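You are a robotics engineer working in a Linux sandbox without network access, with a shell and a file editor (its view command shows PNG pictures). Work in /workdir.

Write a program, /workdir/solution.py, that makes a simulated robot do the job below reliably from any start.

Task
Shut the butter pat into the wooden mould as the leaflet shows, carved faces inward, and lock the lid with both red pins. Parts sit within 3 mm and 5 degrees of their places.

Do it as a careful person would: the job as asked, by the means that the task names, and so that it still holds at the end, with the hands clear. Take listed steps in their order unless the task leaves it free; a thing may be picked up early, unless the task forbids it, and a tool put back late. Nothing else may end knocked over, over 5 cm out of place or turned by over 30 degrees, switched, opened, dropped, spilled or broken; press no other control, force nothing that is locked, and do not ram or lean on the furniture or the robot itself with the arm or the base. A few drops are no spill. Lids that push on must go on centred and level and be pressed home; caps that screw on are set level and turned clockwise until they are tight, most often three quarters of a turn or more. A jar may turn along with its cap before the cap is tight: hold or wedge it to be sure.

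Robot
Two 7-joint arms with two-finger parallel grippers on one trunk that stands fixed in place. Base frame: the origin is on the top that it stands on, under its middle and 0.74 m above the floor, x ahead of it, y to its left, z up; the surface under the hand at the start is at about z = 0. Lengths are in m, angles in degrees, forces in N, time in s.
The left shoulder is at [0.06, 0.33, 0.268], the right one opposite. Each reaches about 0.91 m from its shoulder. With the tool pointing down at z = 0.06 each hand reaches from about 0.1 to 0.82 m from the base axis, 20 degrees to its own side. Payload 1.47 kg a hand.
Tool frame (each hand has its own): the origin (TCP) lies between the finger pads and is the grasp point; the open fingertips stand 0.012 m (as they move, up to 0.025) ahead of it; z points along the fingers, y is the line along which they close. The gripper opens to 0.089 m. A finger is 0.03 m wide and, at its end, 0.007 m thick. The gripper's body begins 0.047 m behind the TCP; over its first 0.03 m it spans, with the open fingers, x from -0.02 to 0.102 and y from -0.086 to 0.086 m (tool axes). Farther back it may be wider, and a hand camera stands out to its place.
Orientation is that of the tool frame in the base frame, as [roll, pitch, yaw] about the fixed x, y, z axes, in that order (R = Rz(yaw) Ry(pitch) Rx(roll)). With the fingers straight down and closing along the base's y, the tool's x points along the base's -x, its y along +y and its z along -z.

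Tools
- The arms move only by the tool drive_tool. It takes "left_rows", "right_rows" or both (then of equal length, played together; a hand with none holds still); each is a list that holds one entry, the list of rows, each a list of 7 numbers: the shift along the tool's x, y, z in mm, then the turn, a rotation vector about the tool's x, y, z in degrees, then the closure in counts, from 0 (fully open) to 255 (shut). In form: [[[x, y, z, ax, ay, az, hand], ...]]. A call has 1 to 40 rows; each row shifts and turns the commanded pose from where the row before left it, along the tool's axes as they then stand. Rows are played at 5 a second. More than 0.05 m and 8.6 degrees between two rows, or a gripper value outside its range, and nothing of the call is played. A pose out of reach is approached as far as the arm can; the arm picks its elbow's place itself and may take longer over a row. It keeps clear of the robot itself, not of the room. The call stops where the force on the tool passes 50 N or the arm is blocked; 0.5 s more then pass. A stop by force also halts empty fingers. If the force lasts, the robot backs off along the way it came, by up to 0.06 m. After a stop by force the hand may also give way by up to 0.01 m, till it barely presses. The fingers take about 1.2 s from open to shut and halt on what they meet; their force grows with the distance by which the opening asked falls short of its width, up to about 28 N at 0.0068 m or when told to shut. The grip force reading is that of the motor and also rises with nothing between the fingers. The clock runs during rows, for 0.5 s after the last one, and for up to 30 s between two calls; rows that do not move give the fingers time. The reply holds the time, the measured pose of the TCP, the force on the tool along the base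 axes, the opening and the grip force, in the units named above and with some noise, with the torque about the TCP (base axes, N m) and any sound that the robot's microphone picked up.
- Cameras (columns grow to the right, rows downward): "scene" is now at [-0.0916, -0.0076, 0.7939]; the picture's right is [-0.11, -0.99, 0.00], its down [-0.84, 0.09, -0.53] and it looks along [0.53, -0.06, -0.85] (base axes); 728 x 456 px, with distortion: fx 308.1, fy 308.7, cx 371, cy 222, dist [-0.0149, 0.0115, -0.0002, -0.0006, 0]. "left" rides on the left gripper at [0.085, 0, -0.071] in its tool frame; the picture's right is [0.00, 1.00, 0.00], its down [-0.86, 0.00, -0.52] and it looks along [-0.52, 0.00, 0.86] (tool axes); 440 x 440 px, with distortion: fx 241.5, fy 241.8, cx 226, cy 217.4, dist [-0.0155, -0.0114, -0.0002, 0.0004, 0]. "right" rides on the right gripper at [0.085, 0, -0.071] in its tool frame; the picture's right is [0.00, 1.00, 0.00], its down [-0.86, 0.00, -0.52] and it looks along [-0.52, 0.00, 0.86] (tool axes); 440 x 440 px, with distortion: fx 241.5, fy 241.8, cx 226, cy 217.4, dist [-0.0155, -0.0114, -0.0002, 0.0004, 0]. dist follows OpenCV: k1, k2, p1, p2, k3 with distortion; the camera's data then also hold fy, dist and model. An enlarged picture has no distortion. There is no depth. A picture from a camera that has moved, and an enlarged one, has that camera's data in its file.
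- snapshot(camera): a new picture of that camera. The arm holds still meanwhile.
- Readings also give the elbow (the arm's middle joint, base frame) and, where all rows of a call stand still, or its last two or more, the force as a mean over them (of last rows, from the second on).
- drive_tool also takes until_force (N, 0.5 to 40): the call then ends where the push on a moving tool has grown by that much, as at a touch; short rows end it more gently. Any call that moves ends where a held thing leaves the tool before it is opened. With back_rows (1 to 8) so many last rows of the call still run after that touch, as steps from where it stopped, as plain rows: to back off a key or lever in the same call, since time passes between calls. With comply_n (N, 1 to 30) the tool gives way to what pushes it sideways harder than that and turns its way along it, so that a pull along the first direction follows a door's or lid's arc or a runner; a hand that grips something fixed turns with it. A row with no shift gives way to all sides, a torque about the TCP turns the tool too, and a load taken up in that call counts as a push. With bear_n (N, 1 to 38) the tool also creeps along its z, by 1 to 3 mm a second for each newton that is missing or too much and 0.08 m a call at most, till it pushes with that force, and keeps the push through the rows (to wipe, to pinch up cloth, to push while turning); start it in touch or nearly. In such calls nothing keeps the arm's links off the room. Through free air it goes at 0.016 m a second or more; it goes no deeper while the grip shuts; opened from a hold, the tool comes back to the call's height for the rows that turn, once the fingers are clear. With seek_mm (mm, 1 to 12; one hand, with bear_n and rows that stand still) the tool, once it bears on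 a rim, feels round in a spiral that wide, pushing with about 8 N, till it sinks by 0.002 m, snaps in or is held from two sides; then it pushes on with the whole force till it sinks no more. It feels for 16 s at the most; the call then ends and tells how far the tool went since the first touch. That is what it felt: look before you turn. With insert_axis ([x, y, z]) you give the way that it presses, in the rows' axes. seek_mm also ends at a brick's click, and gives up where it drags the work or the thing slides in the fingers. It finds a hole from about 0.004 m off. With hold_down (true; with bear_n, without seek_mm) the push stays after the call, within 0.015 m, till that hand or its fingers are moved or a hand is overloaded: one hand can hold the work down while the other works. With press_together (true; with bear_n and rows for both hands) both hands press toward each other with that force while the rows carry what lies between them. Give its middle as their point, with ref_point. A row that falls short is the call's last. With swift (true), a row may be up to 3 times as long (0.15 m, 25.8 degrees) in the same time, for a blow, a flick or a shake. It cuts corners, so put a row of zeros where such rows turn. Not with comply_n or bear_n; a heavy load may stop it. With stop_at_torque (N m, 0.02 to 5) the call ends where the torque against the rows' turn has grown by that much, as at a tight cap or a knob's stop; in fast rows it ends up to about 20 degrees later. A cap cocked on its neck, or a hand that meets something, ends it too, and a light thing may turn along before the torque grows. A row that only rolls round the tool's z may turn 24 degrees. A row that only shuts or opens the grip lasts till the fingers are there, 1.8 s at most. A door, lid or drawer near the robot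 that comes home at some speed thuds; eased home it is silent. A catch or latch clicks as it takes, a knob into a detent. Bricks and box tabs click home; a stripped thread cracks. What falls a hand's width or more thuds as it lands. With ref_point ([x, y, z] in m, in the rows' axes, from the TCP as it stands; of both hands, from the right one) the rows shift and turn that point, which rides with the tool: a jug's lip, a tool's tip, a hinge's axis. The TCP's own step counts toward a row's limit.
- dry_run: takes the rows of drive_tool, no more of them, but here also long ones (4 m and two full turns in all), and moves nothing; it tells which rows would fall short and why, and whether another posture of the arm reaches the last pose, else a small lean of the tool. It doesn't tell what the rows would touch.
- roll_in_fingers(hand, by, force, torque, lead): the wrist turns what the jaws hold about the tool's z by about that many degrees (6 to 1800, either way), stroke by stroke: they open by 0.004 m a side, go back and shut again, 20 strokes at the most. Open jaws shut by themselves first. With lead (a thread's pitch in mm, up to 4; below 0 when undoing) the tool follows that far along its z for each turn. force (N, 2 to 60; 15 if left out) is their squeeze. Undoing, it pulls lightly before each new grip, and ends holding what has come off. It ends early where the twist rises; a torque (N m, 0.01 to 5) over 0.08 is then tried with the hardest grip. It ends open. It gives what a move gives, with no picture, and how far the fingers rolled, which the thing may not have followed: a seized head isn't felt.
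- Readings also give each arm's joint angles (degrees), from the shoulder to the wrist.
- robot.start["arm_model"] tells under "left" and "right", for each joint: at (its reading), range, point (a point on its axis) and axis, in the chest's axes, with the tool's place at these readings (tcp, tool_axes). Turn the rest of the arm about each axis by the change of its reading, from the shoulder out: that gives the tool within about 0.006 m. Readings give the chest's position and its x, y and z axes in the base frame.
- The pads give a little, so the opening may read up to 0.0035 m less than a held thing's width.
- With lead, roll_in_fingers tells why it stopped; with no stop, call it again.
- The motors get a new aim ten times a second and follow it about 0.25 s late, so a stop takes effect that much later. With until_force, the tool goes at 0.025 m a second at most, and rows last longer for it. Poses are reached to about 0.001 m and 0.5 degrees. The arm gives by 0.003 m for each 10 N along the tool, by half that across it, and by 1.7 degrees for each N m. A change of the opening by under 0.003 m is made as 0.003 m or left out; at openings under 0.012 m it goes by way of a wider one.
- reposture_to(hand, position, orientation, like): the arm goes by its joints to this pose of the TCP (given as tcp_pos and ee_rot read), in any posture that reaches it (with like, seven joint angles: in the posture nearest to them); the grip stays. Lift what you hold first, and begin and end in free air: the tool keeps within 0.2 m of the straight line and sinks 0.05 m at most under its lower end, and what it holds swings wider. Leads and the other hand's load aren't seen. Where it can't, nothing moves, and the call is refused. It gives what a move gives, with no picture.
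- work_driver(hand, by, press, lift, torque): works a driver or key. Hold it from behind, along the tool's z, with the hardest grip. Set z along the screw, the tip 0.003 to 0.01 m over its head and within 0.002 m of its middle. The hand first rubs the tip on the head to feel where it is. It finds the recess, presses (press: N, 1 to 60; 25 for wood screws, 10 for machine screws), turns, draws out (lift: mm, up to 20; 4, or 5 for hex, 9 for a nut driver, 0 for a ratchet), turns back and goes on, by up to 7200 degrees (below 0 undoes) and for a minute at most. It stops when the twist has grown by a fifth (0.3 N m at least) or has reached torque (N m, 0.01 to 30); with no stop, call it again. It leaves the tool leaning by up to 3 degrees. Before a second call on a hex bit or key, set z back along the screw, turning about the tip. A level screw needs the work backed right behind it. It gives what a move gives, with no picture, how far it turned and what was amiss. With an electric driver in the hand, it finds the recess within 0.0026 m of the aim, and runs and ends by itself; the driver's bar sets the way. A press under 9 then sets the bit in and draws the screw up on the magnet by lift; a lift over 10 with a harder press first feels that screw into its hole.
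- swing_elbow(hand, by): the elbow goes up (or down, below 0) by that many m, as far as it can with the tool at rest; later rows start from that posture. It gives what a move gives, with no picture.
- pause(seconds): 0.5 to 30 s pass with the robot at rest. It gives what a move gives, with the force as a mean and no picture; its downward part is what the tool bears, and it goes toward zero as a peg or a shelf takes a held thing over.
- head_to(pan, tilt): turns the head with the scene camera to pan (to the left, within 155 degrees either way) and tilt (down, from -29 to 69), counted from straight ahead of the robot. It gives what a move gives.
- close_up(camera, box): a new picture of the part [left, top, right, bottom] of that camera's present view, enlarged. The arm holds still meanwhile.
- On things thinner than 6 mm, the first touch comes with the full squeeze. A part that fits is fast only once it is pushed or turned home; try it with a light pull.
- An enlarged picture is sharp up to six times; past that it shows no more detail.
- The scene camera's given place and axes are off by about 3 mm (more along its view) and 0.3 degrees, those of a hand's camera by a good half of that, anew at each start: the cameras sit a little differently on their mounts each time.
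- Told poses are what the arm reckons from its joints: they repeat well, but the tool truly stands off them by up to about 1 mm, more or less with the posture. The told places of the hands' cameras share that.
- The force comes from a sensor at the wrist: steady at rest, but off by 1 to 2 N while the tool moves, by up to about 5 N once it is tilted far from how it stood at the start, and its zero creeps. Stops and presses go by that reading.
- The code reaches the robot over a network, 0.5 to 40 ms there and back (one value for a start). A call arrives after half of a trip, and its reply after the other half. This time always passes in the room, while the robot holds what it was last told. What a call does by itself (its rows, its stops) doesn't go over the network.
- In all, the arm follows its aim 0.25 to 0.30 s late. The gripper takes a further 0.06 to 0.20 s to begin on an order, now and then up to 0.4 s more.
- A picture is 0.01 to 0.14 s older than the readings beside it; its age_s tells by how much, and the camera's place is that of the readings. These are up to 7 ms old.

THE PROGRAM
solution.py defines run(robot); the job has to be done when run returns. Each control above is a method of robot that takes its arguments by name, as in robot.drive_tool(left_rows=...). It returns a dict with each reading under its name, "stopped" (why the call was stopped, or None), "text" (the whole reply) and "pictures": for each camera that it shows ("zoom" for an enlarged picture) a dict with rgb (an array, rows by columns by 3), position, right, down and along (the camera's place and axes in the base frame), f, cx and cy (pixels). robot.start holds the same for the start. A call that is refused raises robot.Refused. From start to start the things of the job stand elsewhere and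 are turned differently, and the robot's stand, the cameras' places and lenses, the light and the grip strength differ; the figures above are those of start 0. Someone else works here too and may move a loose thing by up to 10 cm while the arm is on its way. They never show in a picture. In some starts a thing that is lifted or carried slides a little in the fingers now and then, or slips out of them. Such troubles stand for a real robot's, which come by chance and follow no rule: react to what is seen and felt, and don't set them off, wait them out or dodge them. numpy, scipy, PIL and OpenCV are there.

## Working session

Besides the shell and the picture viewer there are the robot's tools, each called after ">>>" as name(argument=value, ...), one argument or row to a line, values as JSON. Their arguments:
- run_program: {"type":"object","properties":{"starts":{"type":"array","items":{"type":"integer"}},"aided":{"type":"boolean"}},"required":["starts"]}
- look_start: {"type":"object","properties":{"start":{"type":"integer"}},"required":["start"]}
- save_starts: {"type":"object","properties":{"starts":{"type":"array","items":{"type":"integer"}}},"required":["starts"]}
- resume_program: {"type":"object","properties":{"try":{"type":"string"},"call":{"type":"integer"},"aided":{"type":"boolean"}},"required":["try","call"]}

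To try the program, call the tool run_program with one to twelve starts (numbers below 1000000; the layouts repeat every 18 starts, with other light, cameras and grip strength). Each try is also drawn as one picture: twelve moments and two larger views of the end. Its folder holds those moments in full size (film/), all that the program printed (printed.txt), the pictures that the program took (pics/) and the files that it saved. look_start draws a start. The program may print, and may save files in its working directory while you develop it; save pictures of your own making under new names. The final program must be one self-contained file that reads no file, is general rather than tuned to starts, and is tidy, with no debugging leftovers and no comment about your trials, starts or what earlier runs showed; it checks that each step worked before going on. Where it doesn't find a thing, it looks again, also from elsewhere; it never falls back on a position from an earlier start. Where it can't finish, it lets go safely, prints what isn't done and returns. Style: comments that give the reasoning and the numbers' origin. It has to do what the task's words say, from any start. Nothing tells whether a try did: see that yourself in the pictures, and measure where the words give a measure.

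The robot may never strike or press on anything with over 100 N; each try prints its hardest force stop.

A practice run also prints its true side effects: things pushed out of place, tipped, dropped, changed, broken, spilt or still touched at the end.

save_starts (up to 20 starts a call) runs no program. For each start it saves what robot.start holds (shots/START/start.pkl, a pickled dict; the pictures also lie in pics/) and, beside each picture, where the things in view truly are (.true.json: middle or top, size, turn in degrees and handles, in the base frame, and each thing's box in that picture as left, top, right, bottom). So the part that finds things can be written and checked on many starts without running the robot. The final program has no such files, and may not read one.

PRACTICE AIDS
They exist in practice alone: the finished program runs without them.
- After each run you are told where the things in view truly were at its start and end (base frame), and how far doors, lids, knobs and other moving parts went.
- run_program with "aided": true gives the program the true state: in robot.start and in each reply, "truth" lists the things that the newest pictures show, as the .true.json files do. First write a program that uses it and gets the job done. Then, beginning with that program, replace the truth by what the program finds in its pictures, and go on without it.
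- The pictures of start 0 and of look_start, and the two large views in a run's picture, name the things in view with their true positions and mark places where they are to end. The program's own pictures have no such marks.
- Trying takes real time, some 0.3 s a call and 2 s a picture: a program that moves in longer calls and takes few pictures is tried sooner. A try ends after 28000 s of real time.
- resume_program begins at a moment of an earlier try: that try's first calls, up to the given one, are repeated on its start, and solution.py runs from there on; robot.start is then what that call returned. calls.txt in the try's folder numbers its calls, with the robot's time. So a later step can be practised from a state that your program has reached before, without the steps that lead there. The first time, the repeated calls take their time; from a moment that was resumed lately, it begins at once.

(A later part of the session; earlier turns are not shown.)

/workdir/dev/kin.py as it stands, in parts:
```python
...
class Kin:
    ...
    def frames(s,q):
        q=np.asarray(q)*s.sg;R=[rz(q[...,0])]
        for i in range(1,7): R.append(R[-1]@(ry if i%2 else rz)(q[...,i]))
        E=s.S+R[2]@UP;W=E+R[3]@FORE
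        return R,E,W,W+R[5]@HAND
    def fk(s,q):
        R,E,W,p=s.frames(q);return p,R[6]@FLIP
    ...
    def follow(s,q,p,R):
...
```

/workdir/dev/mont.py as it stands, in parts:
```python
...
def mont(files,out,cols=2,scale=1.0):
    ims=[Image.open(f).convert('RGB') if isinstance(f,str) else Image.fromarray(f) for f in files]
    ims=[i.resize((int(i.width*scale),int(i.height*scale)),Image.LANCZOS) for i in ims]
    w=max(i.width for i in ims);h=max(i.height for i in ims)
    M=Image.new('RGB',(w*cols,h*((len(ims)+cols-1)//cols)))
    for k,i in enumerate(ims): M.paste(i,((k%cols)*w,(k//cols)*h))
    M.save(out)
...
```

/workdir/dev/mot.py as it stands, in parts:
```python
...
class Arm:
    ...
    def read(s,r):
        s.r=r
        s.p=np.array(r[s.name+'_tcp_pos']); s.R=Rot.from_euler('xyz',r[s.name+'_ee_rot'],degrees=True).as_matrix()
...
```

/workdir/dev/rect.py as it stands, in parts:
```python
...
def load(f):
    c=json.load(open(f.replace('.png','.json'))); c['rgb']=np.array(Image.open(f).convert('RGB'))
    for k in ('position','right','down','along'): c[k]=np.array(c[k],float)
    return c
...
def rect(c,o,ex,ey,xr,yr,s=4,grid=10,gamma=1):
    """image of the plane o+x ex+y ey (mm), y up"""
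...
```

View /workdir/pics/a.png

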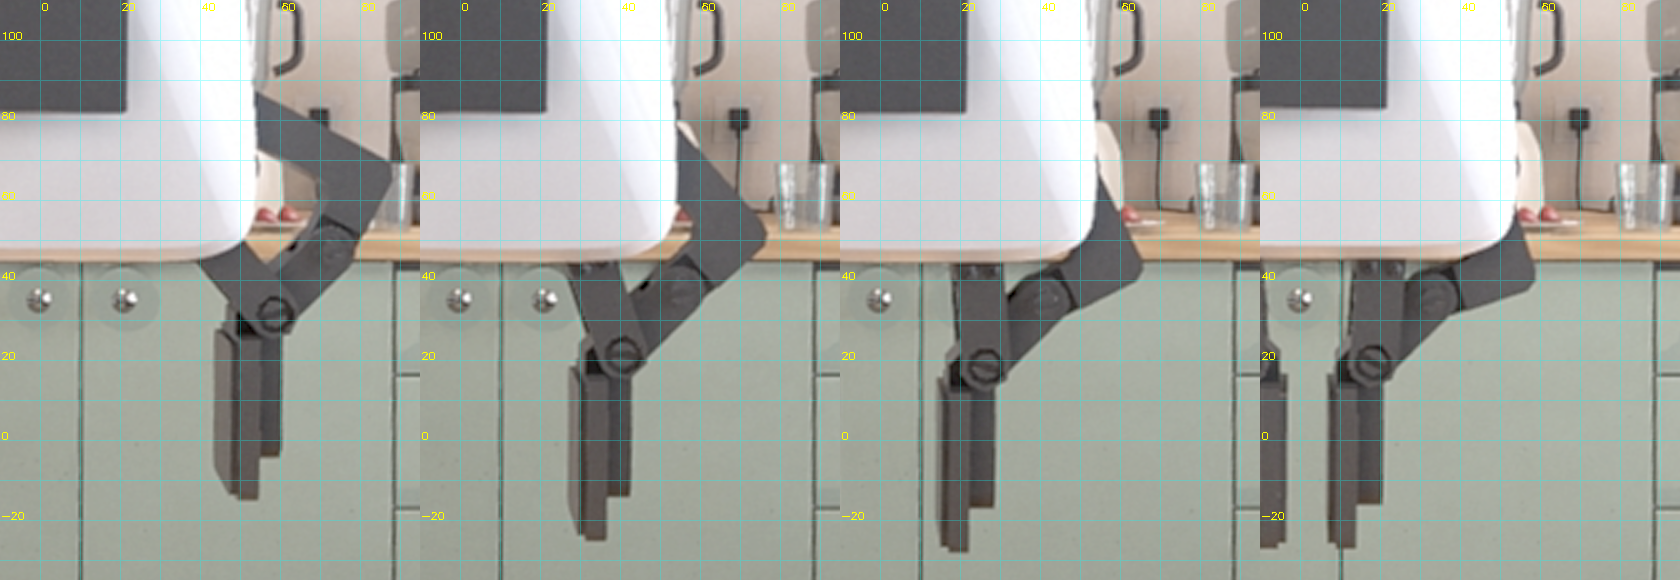

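View /workdir/pics/b.png

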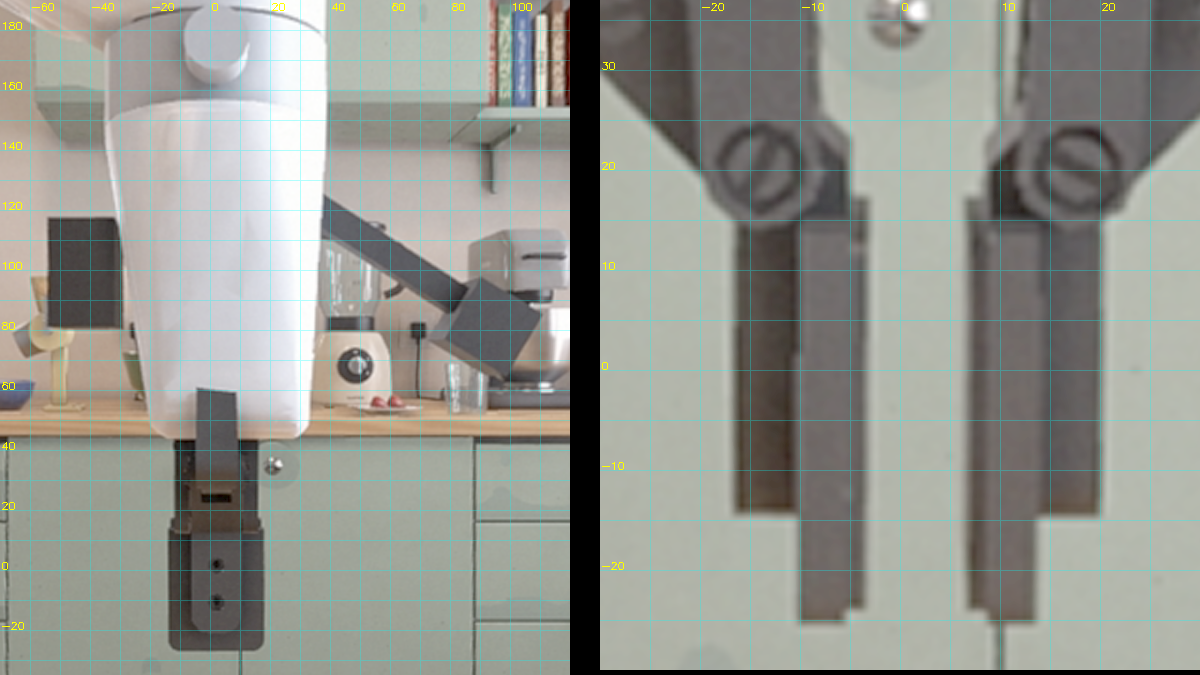

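```bash
cd /workdir; python3 - <<'E'
import sys; sys.path.insert(0,'dev')
from rect import *; from mont import mont
D='runs/003_start1/pics/'
def ax(d): a=np.radians(d); return np.array([np.cos(a),np.sin(a),0]),np.array([-np.sin(a),np.cos(a),0])
ex,ey=ax(31);Z=np.array([0,0,1.])
o=np.array([.255,.103,0])
ims=[rect(load(D+'026_zoom.png'),o+Z*.016,ex,ey,(-110,110),(-75,75),s=4),
rect(load(D+'026_zoom.png'),o-ey*.006,ex,Z,(-110,110),(-10,125),s=4)]
ex,ey=ax(81)
ims.append(rect(load(D+'031_zoom.png'),[.322,-.288,.024],ex,ey,(-110,110),(-60,60),s=4))
ex,ey=ax(-101)
ims.append(rect(load(D+'041_zoom.png'),np.array([.361,.339,.010])-ey*.005,ex,Z,(-70,70),(-10,90),s=6))
mont(ims,'pics/a.png',2)
E
```

```text
(no output)
```

View /workdir/pics/a.png

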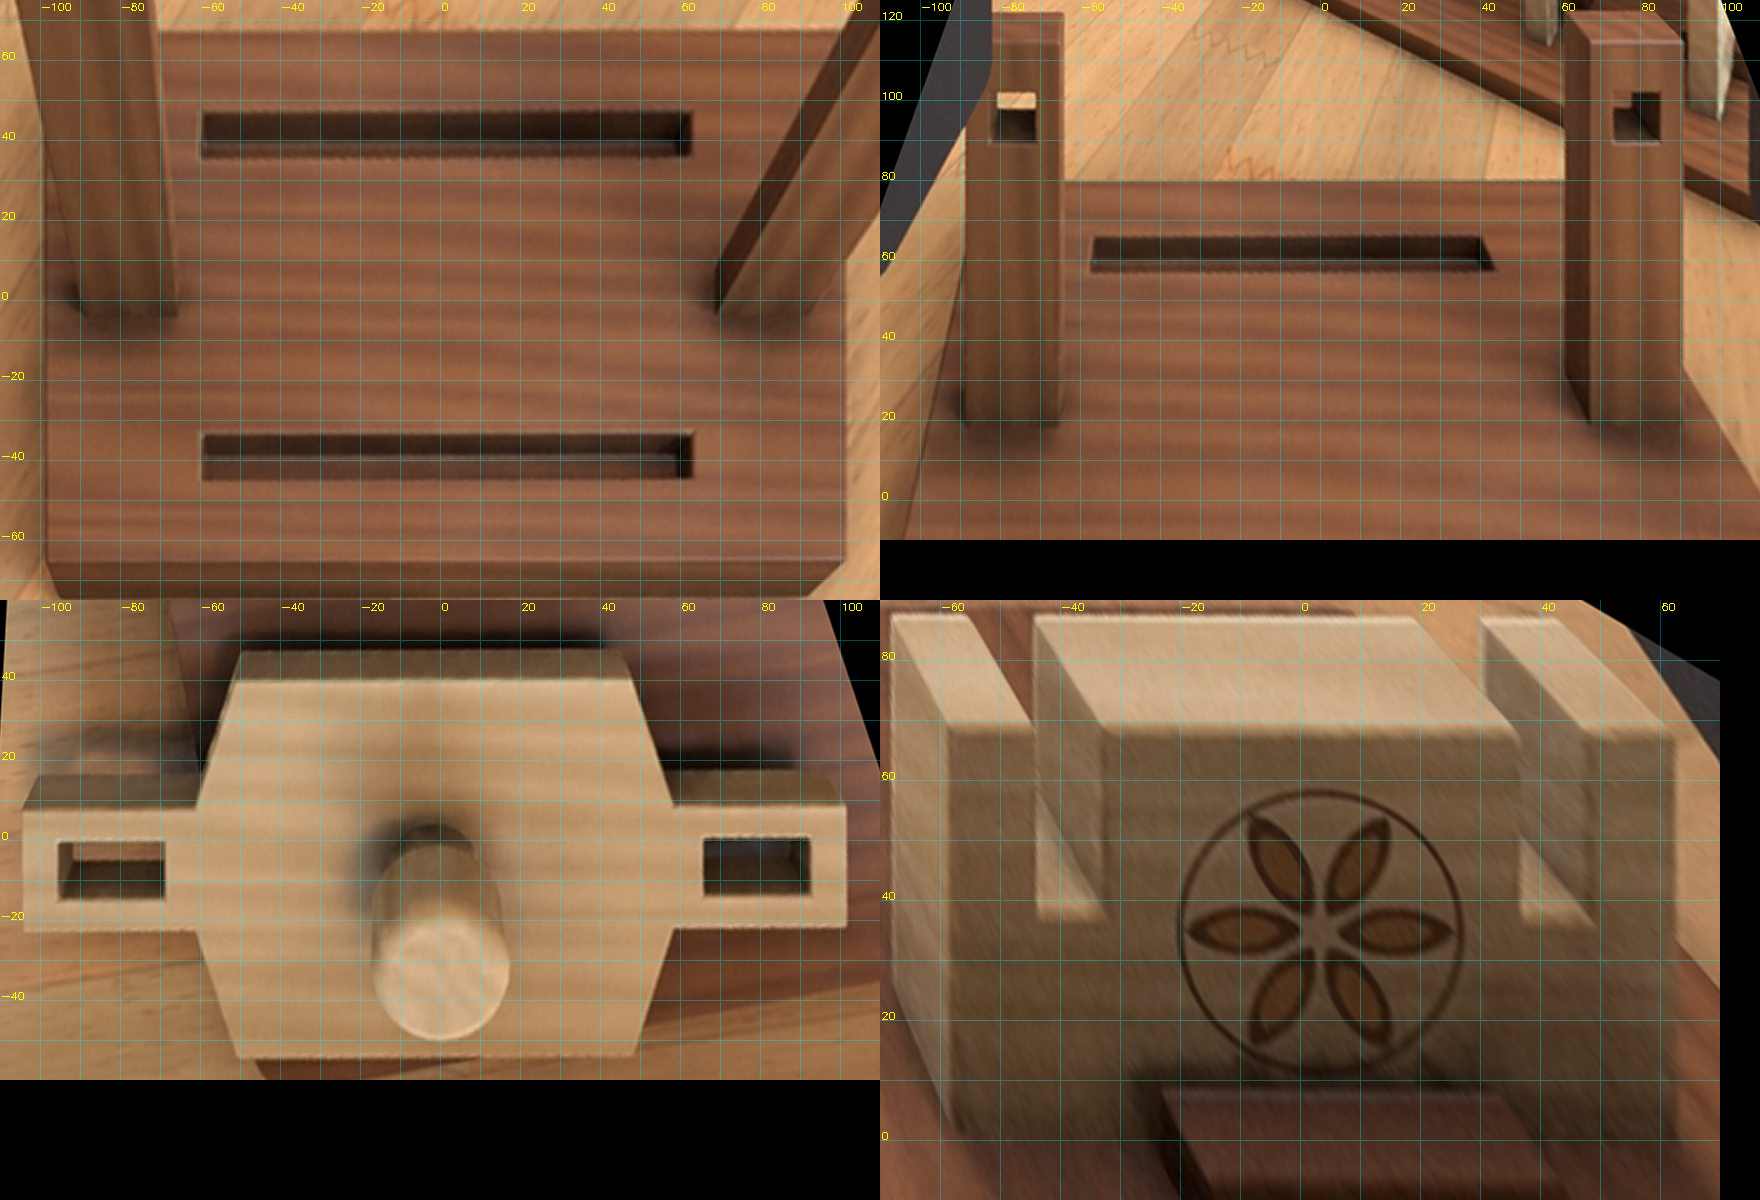

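```bash
cd /workdir; cat > dev/geo.py <<'E'
import itertools
import math

import cv2
import numpy as np
from scipy.spatial import ConvexHull
from scipy.spatial.transform import Rotation as Rot

MM = 0.001
X, Y, Z = np.eye(3)


def pose(p=(0, 0, 0), R=np.eye(3)):
    T = np.eye(4)
    T[:3, :3], T[:3, 3] = R, p
    return T


def shift(x=0.0, y=0.0, z=0.0):
    return pose((x, y, z))


def turn(axis, degrees):
    return pose(R=Rot.from_rotvec(np.asarray(axis) * degrees, degrees=True).as_matrix())


def inv(T):
    return pose(-T[:3, :3].T @ T[:3, 3], T[:3, :3].T)


def apply(T, points):
    return points @ T[:3, :3].T + T[:3, 3]


def twist(v):
    """The pose made of a shift (m) and a rotation vector (rad)."""
    return pose(v[:3], Rot.from_rotvec(v[3:]).as_matrix())


def untwist(T):
    return np.r_[T[:3, 3], Rot.from_matrix(T[:3, :3]).as_rotvec()]


def heading(T):
    return math.degrees(math.atan2(T[1, 0], T[0, 0]))


def apart(A, B):
    """Distance (m) and angle (degrees) between two poses."""
    v = untwist(inv(A) @ B)
    return np.linalg.norm(v[:3]), math.degrees(np.linalg.norm(v[3:]))


def box(x, y, z):
    return list(itertools.product(x, y, z))


def prism(outline, z):
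    return [(a, b, c) for a, b in outline for c in z]


def round_piece(profile, sides=24):
    """A solid of revolution about z from (radius, z) pairs."""
    angles = np.arange(sides) * 2 * np.pi / sides
    return [(r * math.cos(a), r * math.sin(a), z) for r, z in profile for a in angles]


class Shape:
    """A union of convex pieces, each given by its corners in mm."""

    def __init__(self, pieces, spacing=2.5):
        self.hulls = [ConvexHull(np.array(piece, float) * MM) for piece in pieces]
        faces = [np.unique(h.equations.round(7), axis=0) for h in self.hulls]
        self.planes = np.concatenate(faces)
        self.first = np.cumsum([0] + [len(f) for f in faces[:-1]])
        self.corners = np.concatenate([h.points for h in self.hulls])
        self.middle = (self.corners.min(0) + self.corners.max(0)) / 2
        self.radius = np.linalg.norm(self.corners - self.middle, axis=1).max()
        if spacing:
            self._sample_edges(spacing * MM)

    def distance(self, points):
        """A lower bound of the distance to the shape; negative inside it."""
        d = points @ self.planes[:, :3].T + self.planes[:, 3]
        return np.maximum.reduceat(d, self.first, axis=-1).min(-1)

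    def hides(self, eye, points, grow):
        """Which points the shape, grown by `grow`, hides from the eye."""
        height = self.planes[:, :3] @ eye + self.planes[:, 3] - grow
        rate = (points - eye) @ self.planes[:, :3].T
        rate[rate == 0] = 1e-12
        t = -height / rate
        enter = np.maximum.reduceat(np.where(rate < 0, t, 0), self.first, axis=1)
        leave = np.minimum.reduceat(np.where(rate > 0, t, 1), self.first, axis=1)
        return (np.maximum(enter, 0) < np.minimum(leave, 1)).any(1)

    def _sample_edges(self, spacing):
        rows = []
        for hull in self.hulls:
            for i, neighbours in enumerate(hull.neighbors):
                for j in neighbours[neighbours > i]:
                    n1, n2 = hull.equations[i, :3], hull.equations[j, :3]
                    if n1 @ n2 > 0.9999:
                        continue
                    a, b = hull.points[np.intersect1d(hull.simplices[i], hull.simplices[j])]
                    length = np.linalg.norm(b - a)
                    count = max(1, round(length / spacing))
                    rows += [(a + (b - a) * (k + 0.5) / count, (b - a) / length, n1, n2) for k in range(count)]
        points, along, n1, n2 = np.array(rows).transpose(1, 0, 2)
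        # Where pieces join, the solid fills half or all of a small ring round the seam: that is no edge.
        angles = (np.arange(24) + 0.37) * 2 * np.pi / 24
        ring = np.cos(angles)[:, None, None] * n1 + np.sin(angles)[:, None, None] * np.cross(along, n1)
        filled = (self.distance(points + 0.3 * MM * ring) < 0).mean(0)
        sharp = (n1 * n2).sum(1) < 0.6
        real = np.where(sharp, (abs(filled - 0.5) > 0.1) & (filled < 0.9), filled < 0.55)
        real &= ~np.triu(np.linalg.norm(points[:, None] - points, axis=2) < 0.1 * MM, 1).any(0)
        self.points, self.along, self.n1, self.n2, self.sharp = (a[real] for a in (points, along, n1, n2, sharp))


class Body:
    """A shape at a pose."""

    def __init__(self, shape, T):
        self.shape, self.T = shape, T

    def hides(self, eye, points, grow):
        back = inv(self.T)
        return self.shape.hides(apply(back, eye), apply(back, points), grow)


class View:
    """An undistorted picture with its camera's pose (x right, y down, z along)."""

    def __init__(self, picture, correction=np.eye(4), blockers=()):
        self.f, self.c = picture["f"], np.array([picture["cx"], picture["cy"]])
        rgb = np.ascontiguousarray(picture["rgb"][..., :3], np.uint8)
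        if "dist" in picture:
            K = np.array([[self.f, 0, self.c[0]], [0, picture["fy"], self.c[1]], [0, 0, 1]])
            square = np.array([[self.f, 0, self.c[0]], [0, self.f, self.c[1]], [0, 0, 1]])
            maps = cv2.initUndistortRectifyMap(K, np.array(picture["dist"], float), None, square, rgb.shape[1::-1], cv2.CV_32F)
            rgb = cv2.remap(rgb, *maps, cv2.INTER_CUBIC, borderMode=cv2.BORDER_REPLICATE)
        self.rgb = rgb
        self.smooth = cv2.GaussianBlur(rgb.astype(np.float32), (0, 0), 0.8)
        self.size = np.array(rgb.shape[1::-1])
        axes = Rot.from_matrix(np.array([picture[k] for k in ("right", "down", "along")]).T).as_matrix()
        self.T = pose(picture["position"], axes) @ correction
        self.blockers = list(blockers)

    @property
    def eye(self):
        return self.T[:3, 3]

    def project(self, points):
        local = (points - self.eye) @ self.T[:3, :3]
        return self.c + self.f * local[..., :2] / np.maximum(local[..., 2:], 1e-3)

    def inside(self, uv, border=3):
        return ((uv > border) & (uv < self.size - 1 - border)).all(-1)

    def sample(self, image, uv):
        uv = uv.astype(np.float32)
        return cv2.remap(image, uv[..., 0], uv[..., 1], cv2.INTER_LINEAR, borderMode=cv2.BORDER_REPLICATE)

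    def visible_edges(self, shape, T, others=()):
        """Indices of the shape's edge points that this view shows."""
        eye = apply(inv(T), self.eye)
        ray = eye - shape.points
        ray /= np.linalg.norm(ray, axis=1)[:, None]
        c1, c2 = (ray * shape.n1).sum(1), (ray * shape.n2).sum(1)
        outline = c1 * c2 <= 0
        crease = shape.sharp & (np.minimum(c1, c2) > 0.08)
        points = apply(T, shape.points)
        keep = (outline | crease) & (abs((ray * shape.along).sum(1)) < 0.985) & self.inside(self.project(points))
        index = np.flatnonzero(keep)
        index = index[~shape.hides(eye, shape.points[index], -0.1 * MM)]
        for body in others:
            index = index[~body.hides(self.eye, points[index], 0.7 * MM)]
        for body in self.blockers:
            index = index[~body.hides(self.eye, points[index], 1.5 * MM)]
        return index

    def edge_offsets(self, points, along, reach):
        """For each edge point: the picture's normal to it, the offset (px) of the likeliest
        colour step within `reach` px along that normal, and the step's contrast."""
        uv = self.project(points)
        tangent = self.project(points + 0.1 * MM * along) - uv
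        tangent /= np.linalg.norm(tangent, axis=1)[:, None] + 1e-12
        normal = tangent @ np.array([[0, 1], [-1, 0]])
        steps = np.arange(-math.ceil(2 * reach) - 2, math.ceil(2 * reach) + 3) / 2
        line = uv[:, None] + steps[:, None] * normal[:, None]
        profile = sum(self.sample(self.smooth, line + t * tangent[:, None]) for t in (-1.5, 0, 1.5)) / 3
        slope = np.linalg.norm(profile[:, 2:] - profile[:, :-2], axis=2)
        contrast = slope / (np.linalg.norm(profile[:, 1:-1], axis=2) + 60)
        before, here, after = slope[:, :-2], slope[:, 1:-1], slope[:, 2:]
        peak = (here >= before) & (here > after)
        merit = peak * np.minimum(contrast[:, 1:-1], 0.12) * np.exp(-0.5 * (steps[2:-2] / (0.6 * reach)) ** 2)
        pick = np.arange(len(uv)), merit.argmax(1)
        bend = np.minimum(before[pick] - 2 * here[pick] + after[pick], -1e-6)
        offset = steps[2:-2][pick[1]] + 0.25 * np.clip((before[pick] - after[pick]) / bend, -1, 1)
        return normal, offset, contrast[:, 1:-1][pick] * peak[pick]

    def pixel_rates(self, points, normal):
        """How fast each point's image moves along its normal (px) as the point moves (m)."""
        local = (points - self.eye) @ self.T[:3, :3]
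        sideways = normal * self.f / local[:, 2:]
        return np.c_[sideways, -(sideways * local[:, :2]).sum(1) / local[:, 2]] @ self.T[:3, :3].T


def spread(shifts, turns):
    """Standard deviations of a pose along and about its own axes, from mm and degrees."""
    return np.r_[np.broadcast_to(shifts, 3) * MM, np.radians(np.broadcast_to(turns, 3))]


def fit(shape, T, views, sigma, others=(), reach=(8, 5, 3, 2, 1.5), prior=None):
    """Draws the shape's edges onto the pictures' edges by robust least squares.

    Returns the pose, the share of visible edge points that found an edge, and their number."""
    prior = T if prior is None else prior
    share, count = 0.0, 0
    for r in reach:
        rows, offsets, weights = [], [], []
        for view in views:
            index = view.visible_edges(shape, T, others)
            if len(index):
                points = apply(T, shape.points[index])
                normal, offset, contrast = view.edge_offsets(points, shape.along[index] @ T[:3, :3].T, r)
                rate = view.pixel_rates(points, normal) @ T[:3, :3]
                rows.append(np.c_[rate, np.cross(shape.points[index], rate)])
                offsets.append(offset)
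                weights.append(np.clip((contrast - 0.008) / 0.04, 0, 1))
        if not rows:
            return T, 0.0, 0
        J, offset, weight = np.concatenate(rows), np.concatenate(offsets), np.concatenate(weights)
        drift, step = untwist(inv(prior) @ T), np.zeros(6)
        for scale in (r, r / 2, r / 3, r / 3):
            w = weight / (1 + ((offset - J @ step) / scale) ** 2) ** 2 / max(1.0, r / 2) ** 2
            step = np.linalg.solve(J.T * w @ J + np.diag(sigma ** -2.0), J.T * w @ offset - drift / sigma ** 2)
        T = T @ twist(step)
        share, count = float(np.mean((abs(offset - J @ step) < 1.0) & (weight > 0.15))), len(offset)
    return T, share, count
E
cat > dev/shapes.py <<'E'
from geo import *
def mirrored(pieces, axis):
    flip = np.where(np.arange(3) == axis, -1, 1)
    return list(pieces) + [np.array(p) * flip for p in pieces]
BASE_P=dict(L=100,W=66,H=16,gz=8,gy=40,gw=6,gl=61.2,px=78,pw=12,pt=6,top=115,hw=6,h0=89.5,h1=101.5)
def base(L,W,H,gz,gy,gw,gl,px,pw,pt,top,hw,h0,h1):
    t=(-pt,pt)
    return [box((-L,L),(-W,W),(0,gz)),box((-L,L),(gw-gy,gy-gw),(gz,H))]+mirrored([box((-L,L),(gy+gw,W),(gz,H))]+mirrored([box((gl,L),(gy-gw,gy+gw),(gz,H))],0),1)+\
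      mirrored([box((px-pw,px+pw),t,(H,h0)),box((px-pw,px+pw),t,(h1,top)),box((px-pw,px-hw),t,(h0,h1)),box((px+hw,px+pw),t,(h0,h1))],0)
TALL_P=dict(L=60,t=5,H=68,nx=40,nw=6,nz=37)
def tall(L,t,H,nx,nw,nz):
    return [box((-L,L),(-t,t),(0,nz)),box((nw-nx,nx-nw),(-t,t),(nz,H))]+mirrored([box((nx+nw,L),(-t,t),(nz,H))],0)
LOW_P=dict(L=60,t=5,H=60,nx=40,nw=6,nz=31)
def low(L,t,H,nx,nw,nz):
    return [box((-L,L),(-t,t),(nz,H)),box((nw-nx,nx-nw),(-t,t),(0,nz))]+mirrored([box((nx+nw,L),(-t,t),(0,nz))],0)
LID_P=dict(L=100,W=46,a=48,b=58,e=15,z0=8,z1=20,hx=78,hl=13.2,hw=7.2,kr=14,k0=28,k1=50,pl=33)
def lid(L,W,a,b,e,z0,z1,hx,hl,hw,kr,k0,k1,pl):
    z=(z0,z1)
    return [prism([(sx*x,sy*y) for x,y in ((a,W),(b,e)) for sx in (1,-1) for sy in (1,-1)],z),box((-pl,pl),(-pl,pl),(0,z0)),round_piece([(10,z1),(10,k0)]),round_piece([(kr-2,k0),(kr,k0+3),(kr,k1-3),(kr-1,k1-1),(kr-3,k1)])]+\
      mirrored([box((b,hx-hl),(-e,e),z),box((hx+hl,L),(-e,e),z)]+mirrored([box((hx-hl,hx+hl),(hw,e),z)],1),0)
def draw(view,bodies,others=(),s=2,col=(0,255,0)):
    im=cv2.resize(view.rgb,None,fx=s,fy=s,interpolation=cv2.INTER_CUBIC)
    for b in bodies:
        i=view.visible_edges(b.shape,b.T,[o for o in list(bodies)+list(others) if o is not b])
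        for u,v in (view.project(apply(b.T,b.shape.points[i]))+.5)*s-.5: cv2.circle(im,(int(round(u*16)),int(round(v*16))),12,col,-1,cv2.LINE_AA,4)
    return im
E
cat > dev/t1.py <<'E'
import sys,time; sys.path.insert(0,'dev')
from shapes import *; from rect import load; from mont import mont
np.set_printoptions(precision=2,suppress=True)
D='runs/003_start1/pics/'
t=time.time();B=Shape(base(**BASE_P));print(time.time()-t,len(B.points))
ims=[]
for f in ('016','020','023','026'):
    v=View(load(D+f+'_zoom.png'));t=time.time()
    T,sh,n=fit(B,shift(.255,.103)@turn(Z,31),[v],spread(5,3))
    print(f,T[:3,3]*1000,Rot.from_matrix(T[:3,:3]).as_euler('xyz',degrees=True),sh,n,time.time()-t)
    if f in('020','026'):ims.append(draw(v,[Body(B,T)]))
v=View(load(D+'031_zoom.png'));S=Shape(lid(**LID_P))
T,sh,n=fit(S,shift(.322,-.288,.01)@turn(Z,81),[v],spread(5,3));print(T[:3,3]*1000,Rot.from_matrix(T[:3,:3]).as_euler('xyz',degrees=True),sh,n);ims.append(draw(v,[Body(S,T)]))
v=View(load(D+'041_zoom.png'));bs=[]
for S,p in ((Shape(tall(**TALL_P)),(.361,.339)),(Shape(low(**LOW_P)),(.302,.35))):
    T,sh,n=fit(S,shift(*p,.01)@turn(Z,-101),[v],spread(5,3));print(T[:3,3]*1000,Rot.from_matrix(T[:3,:3]).as_euler('xyz',degrees=True),sh,n);bs.append(Body(S,T))
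ims.append(draw(v,bs))
mont(ims,'pics/a.png',2,.9)
E
python3 dev/t1.py
```

```text
1.3386938571929932 1564
016 [256.88 102.35   0.65] [-0.04  0.11 31.08] 0.8293241695303551 873 0.08988332748413086
020 [256.71 103.92  -0.16] [ 0.5  -0.36 30.97] 0.8352713178294574 1032 0.05778670310974121
023 [255.53 103.96   0.78] [ 0.34  0.1  31.11] 0.8730808597748209 977 0.09985733032226562
026 [255.67 103.92   0.75] [ 0.32  0.11 31.13] 0.8761514841351075 977 0.07819938659667969
[ 322.78 -289.99   11.09] [ 0.29  0.08 81.26] 0.8798283261802575 466
[361.01 334.83   7.71] [  -0.15   -0.46 -101.44] 0.684887459807074 311
[302.3  341.72   3.63] [   0.59   -2.26 -101.81] 0.762589928057554 278
```

View /workdir/pics/a.png

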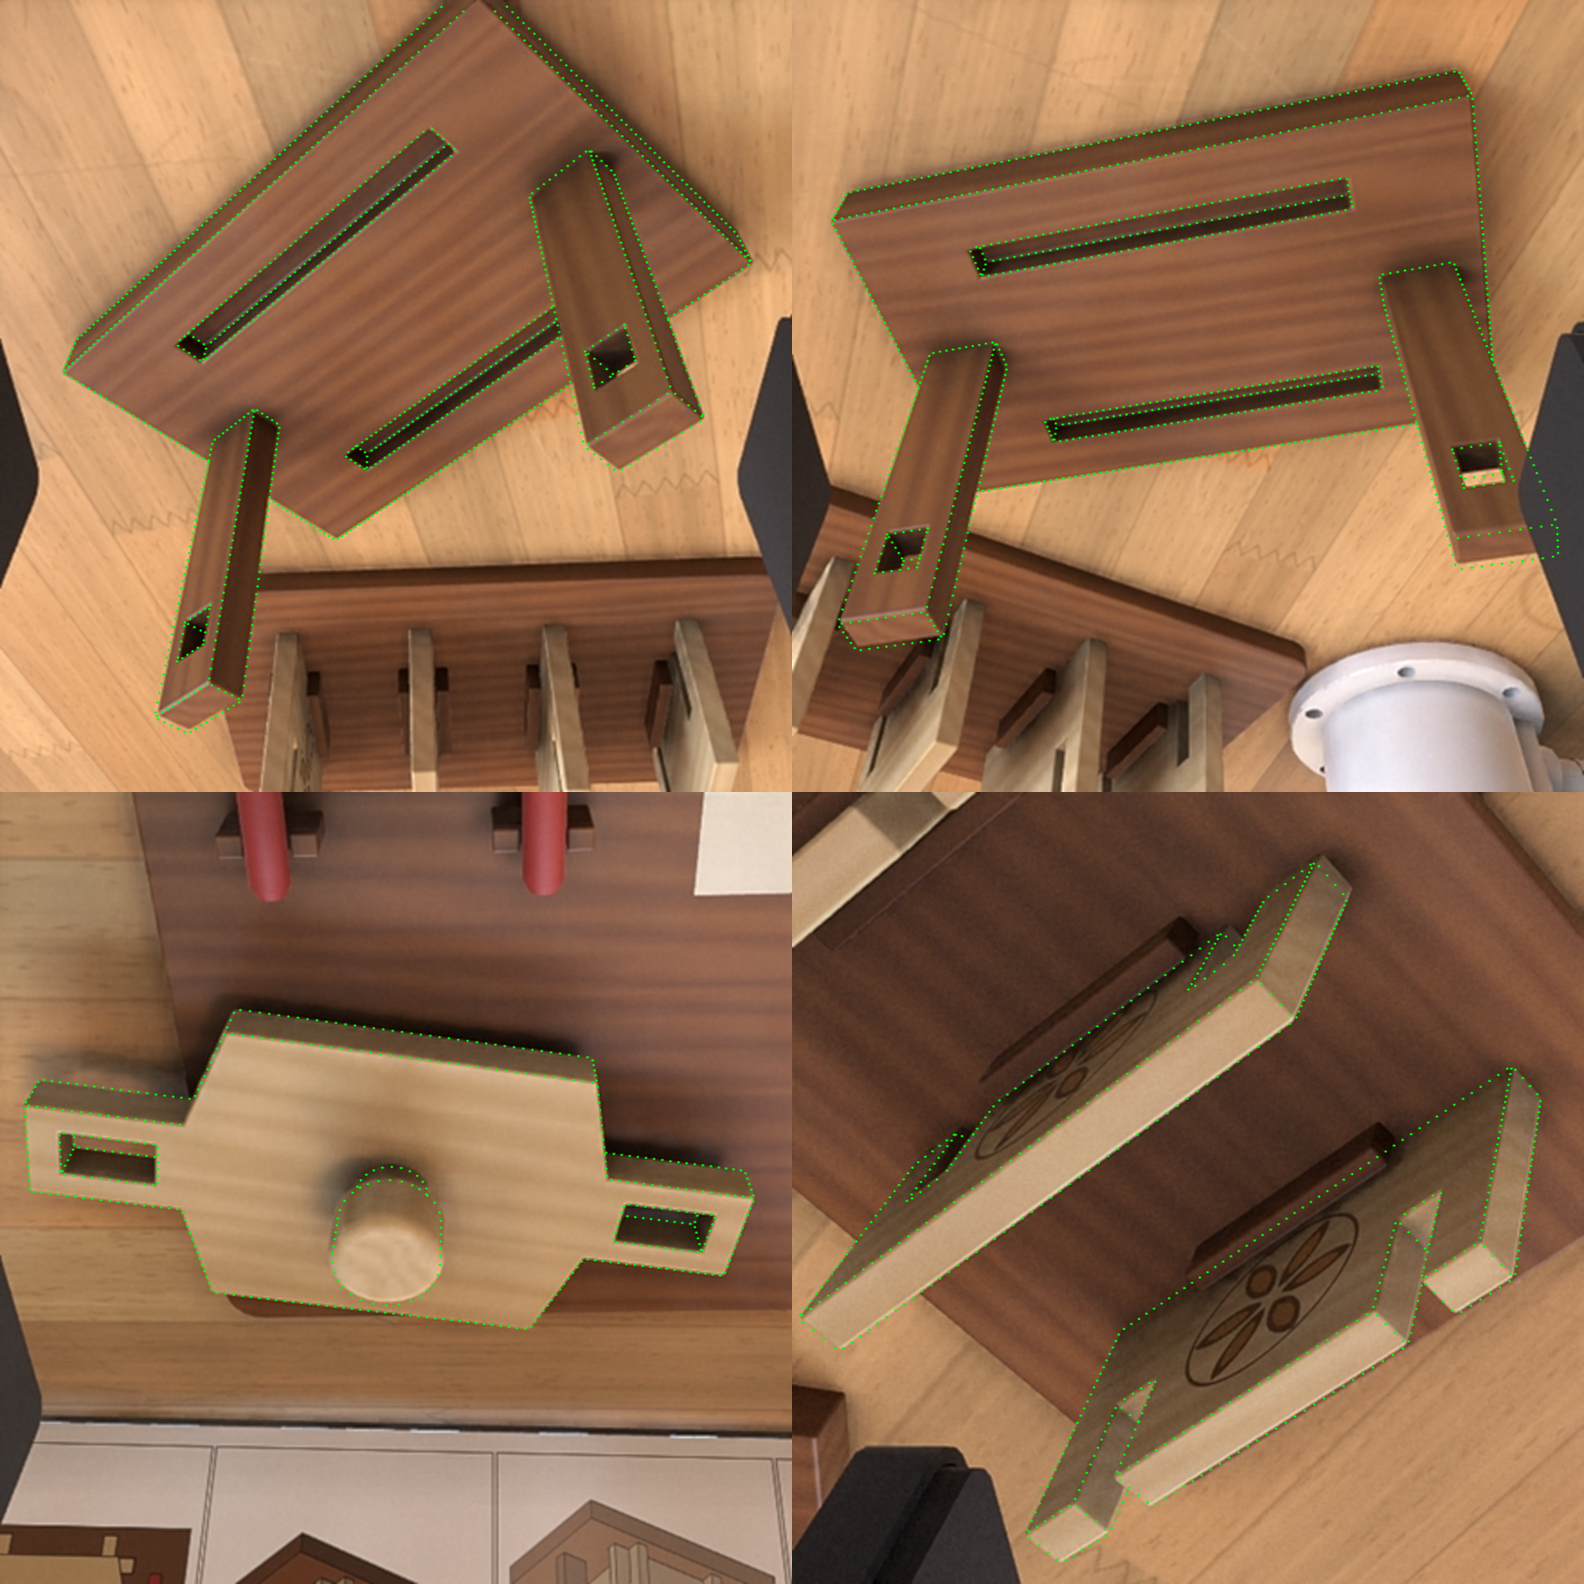

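```bash
cd /workdir; cat > dev/t2.py <<'E'
import sys,time,pickle; sys.path.insert(0,'dev')
from geo import *; from kin import Kin; from mont import mont
# link, origin (0 shoulder,1 elbow,2 wrist), offset mm, radius mm
SP=[(0,0,(0,0,-230),65),(0,0,(0,0,-160),55),(0,0,(0,0,-90),55),(0,0,(0,10,-20),62),
(1,0,(0,75,0),58),(1,0,(0,75,60),55),(1,0,(0,40,115),62),(1,0,(0,0,165),55),
(2,1,(-35,0,-70),58),(2,1,(0,-10,0),60),
(3,1,(0,70,0),55),(3,1,(-35,65,60),52),(3,1,(-70,30,115),58),(3,1,(-77,0,180),48),
(4,2,(0,0,-100),48),(4,2,(0,10,-50),52),(4,2,(0,10,0),52),
(5,2,(0,60,0),48),(5,2,(-40,35,10),50),(5,2,(-76,0,20),48),(5,2,(-76,0,75),45)]
ims=[]
for st in (0,5,13,14):
    d=pickle.load(open(f'shots/{st}/start.pkl','rb'));v=View(d['pictures']['scene']);im=v.rgb.copy()
    for n in ('left','right'):
        k=Kin(n);R,E,W,p=k.frames(np.radians(d[n+'_joint angles']));O=[k.S,E,W]
        for l,o,c,r in SP:
            P=O[o]+R[l]@np.array(c)*MM;z=(P-v.eye)@v.T[:3,2]
            dd=P-v.eye;a=np.cross(dd,Z);a/=np.linalg.norm(a);b=np.cross(dd,a);b/=np.linalg.norm(b)
            t=np.linspace(0,6.3,30)[:,None]
            cv2.polylines(im,[v.project(P+r*MM*(a*np.cos(t)+b*np.sin(t))).astype(np.int32)],True,[(255,0,0),(0,160,0),(0,0,255),(200,0,200),(0,160,160),(0,0,0)][l],1,cv2.LINE_AA)
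    ims.append(im)
mont(ims,'pics/a.png',2,1.1)
E
python3 dev/t2.py
```

```text
(no output)
```

View /workdir/pics/a.png

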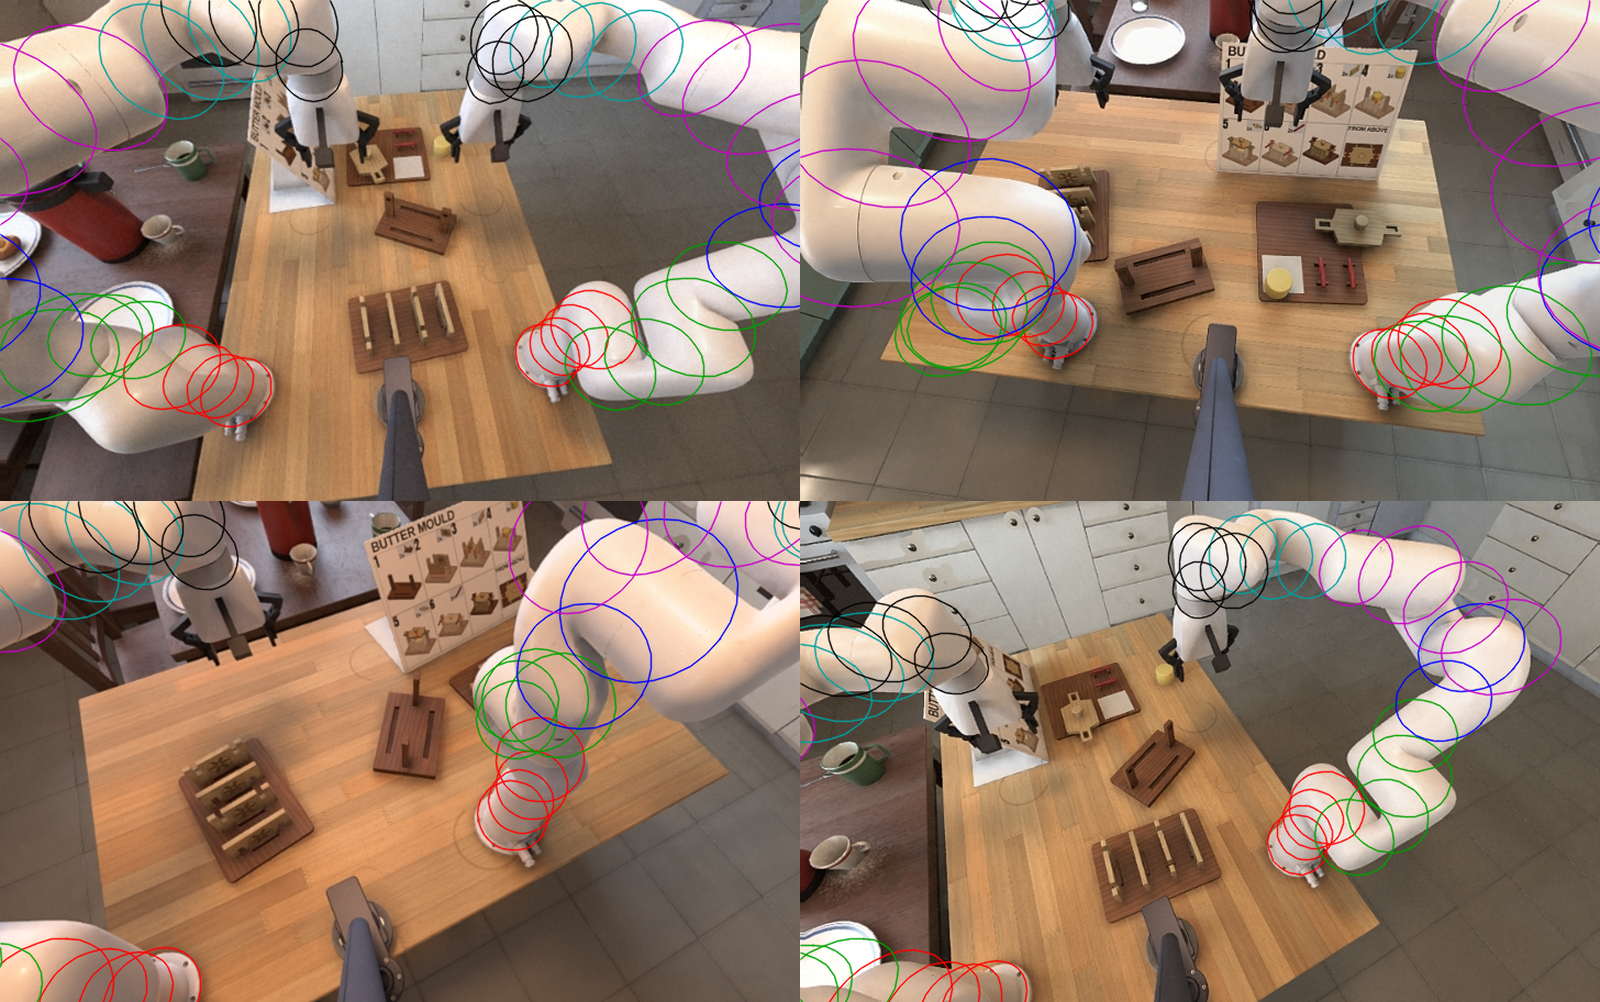

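```bash
cd /workdir; python3 - <<'E'
import re
s=open('dev/t2.py').read()
new='''SP=[(0,0,(0,0,-235),65),(0,0,(0,0,-165),55),(0,0,(0,0,-100),55),(0,0,(0,0,-45),55),(0,0,(0,10,0),58),
(1,0,(0,90,0),56),(1,0,(0,90,55),52),(1,0,(0,85,110),56),(1,0,(0,10,115),56),(1,0,(0,0,170),52),
(2,1,(-45,0,-70),52),(2,1,(-15,0,-20),56),(2,1,(0,0,10),52),
(3,1,(0,-80,0),52),(3,1,(-38,-80,42),50),(3,1,(-72,-75,80),50),(3,1,(-77,-5,85),52),(3,1,(-77,0,140),47),
(4,2,(0,0,-150),46),(4,2,(0,0,-100),46),(4,2,(0,25,-55),48),(4,2,(0,45,0),46),
(5,2,(0,-25,0),48),(5,2,(-40,-15,0),48),(5,2,(-76,0,5),50),(5,2,(-76,0,60),45)]
'''
s=re.sub(r'SP=\[.*?\]\nims',new+'ims',s,flags=re.S).replace('np.array(c)*MM',"(np.array(c)*MM*[1,-1 if n=='left' else 1,1])").replace('(0,5,13,14)','(4,6,11,14)')
open('dev/t2.py','w').write(s)
E
python3 dev/t2.py
```

```text
(no output)
```

View /workdir/pics/a.png

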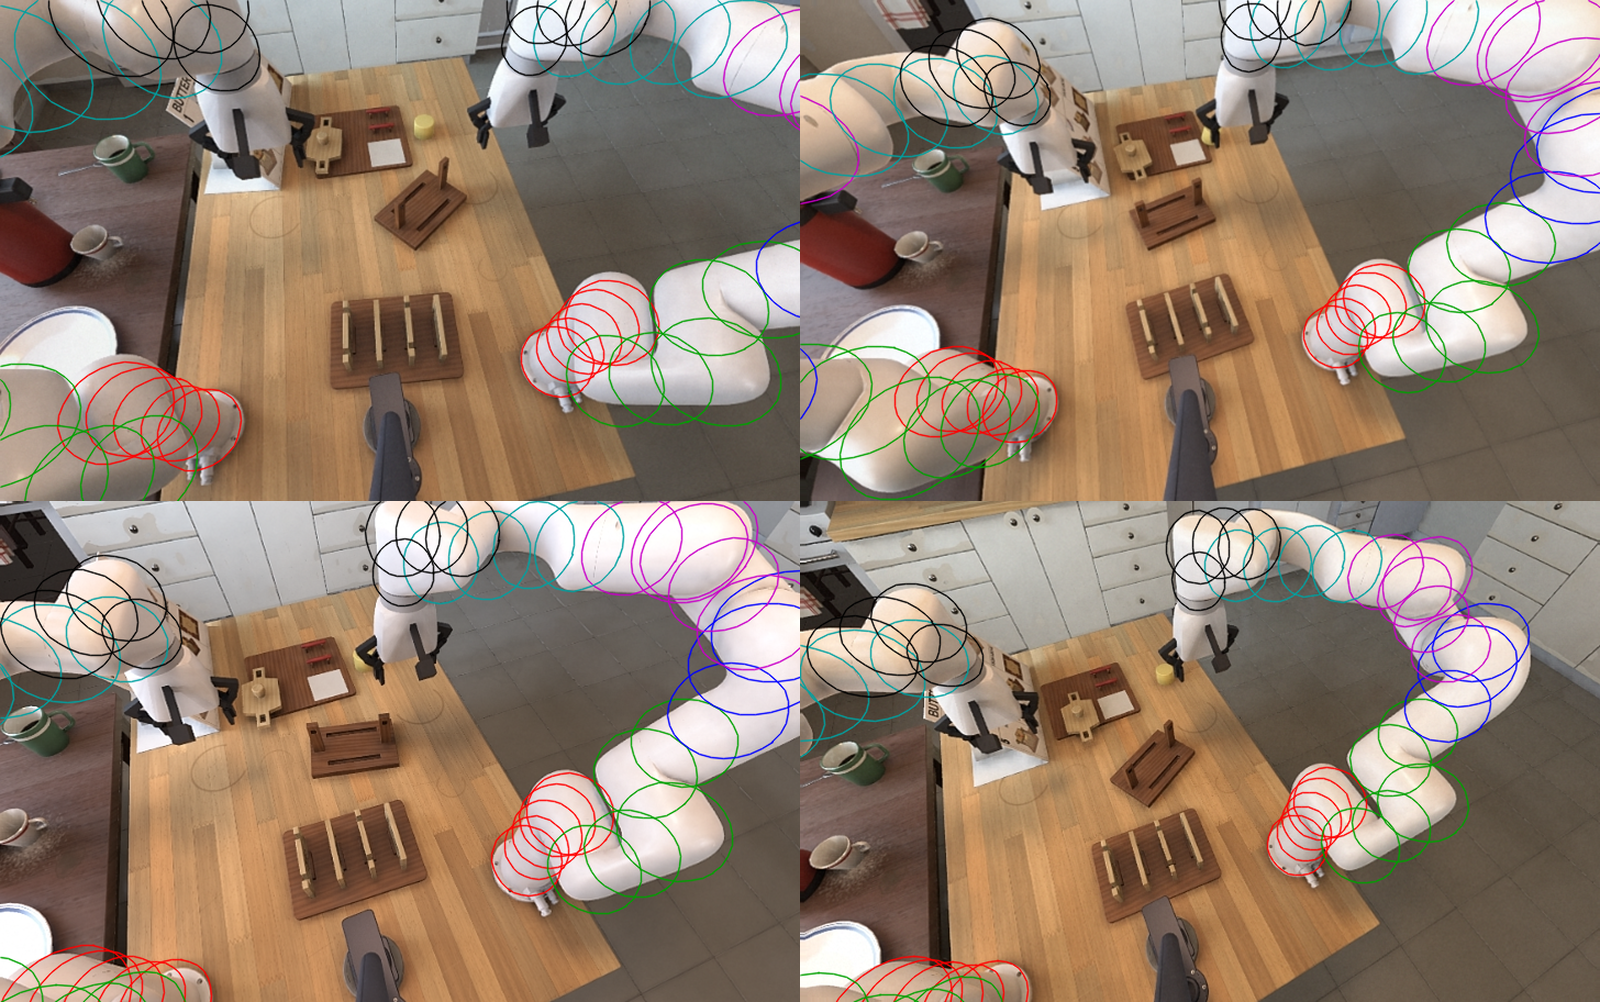

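```bash
cd /workdir; python3 - <<'E'
import sys; sys.path.insert(0,'dev')
from kin import *
np.set_printoptions(precision=1,suppress=True)
for n,a,b in (('left',(18.3,-20,-0.6,141.8,0.1,58,17.6),(4.1,-20.1,12.9,141.4,5.3,58.7,103.6)),('right',(99,-45.8,-45.8,125.3,-30.9,90,-26.9),(98.1,-46.6,-54.4,139.5,-37.4,75.7,-25.1)),
 ('right',[25.7, -33.5, -8.2, 135.0, -4.5, 78.2, -160.3],[34.1, -35.8, 11.9, 136.1, 7.1, 79.1, -137.6]),('right',[34.1, -35.8, 11.9, 136.1, 7.1, 79.1, -137.6],[47.8, -17.2, 28.3, 139.6, 9.6, 56.4, -141.6]),
 ('right',[22.9, -72.6, 2.8, 169.1, -14.2, 52.1, -149.9],[25.7, -33.5, -8.2, 135.0, -4.5, 78.2, -160.3]),('left',[78.7, -50.7, -45.5, 130.5, -33.5, 90.0, -134.2],[62.9, -65.9, -46.5, 117.9, -45.4, 111.4, -160.6])):
    k=Kin(n);q=np.radians(a);p0,R0=k.fk(q);p1,R1=k.fk(np.radians(b));rv=Rot.from_matrix(R0.T@R1).as_rotvec()
    for t in np.linspace(0,1,20): q=k.follow(q,p0+(p1-p0)*t,R0@Rot.from_rotvec(rv*t).as_matrix())
    print(np.degrees(q),b)
E
```

```text
[  4.8 -20.   12.2 141.4   5.   58.7 103.8] (4.1, -20.1, 12.9, 141.4, 5.3, 58.7, 103.6)
[ 98.1 -46.6 -54.4 139.5 -37.4  75.7 -25.1] (98.1, -46.6, -54.4, 139.5, -37.4, 75.7, -25.1)
[  34.4  -35.8   11.6  136.1    6.9   79.1 -137.4] [34.1, -35.8, 11.9, 136.1, 7.1, 79.1, -137.6]
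[  46.8  -17.4   29.2  139.6   10.    56.5 -141.9] [47.8, -17.2, 28.3, 139.6, 9.6, 56.4, -141.6]
[  25.9  -33.5   -8.3  135.    -4.6   78.2 -160.2] [25.7, -33.5, -8.2, 135.0, -4.5, 78.2, -160.3]
[  62.9  -65.9  -46.5  117.9  -45.4  111.4 -160.6] [62.9, -65.9, -46.5, 117.9, -45.4, 111.4, -160.6]
```

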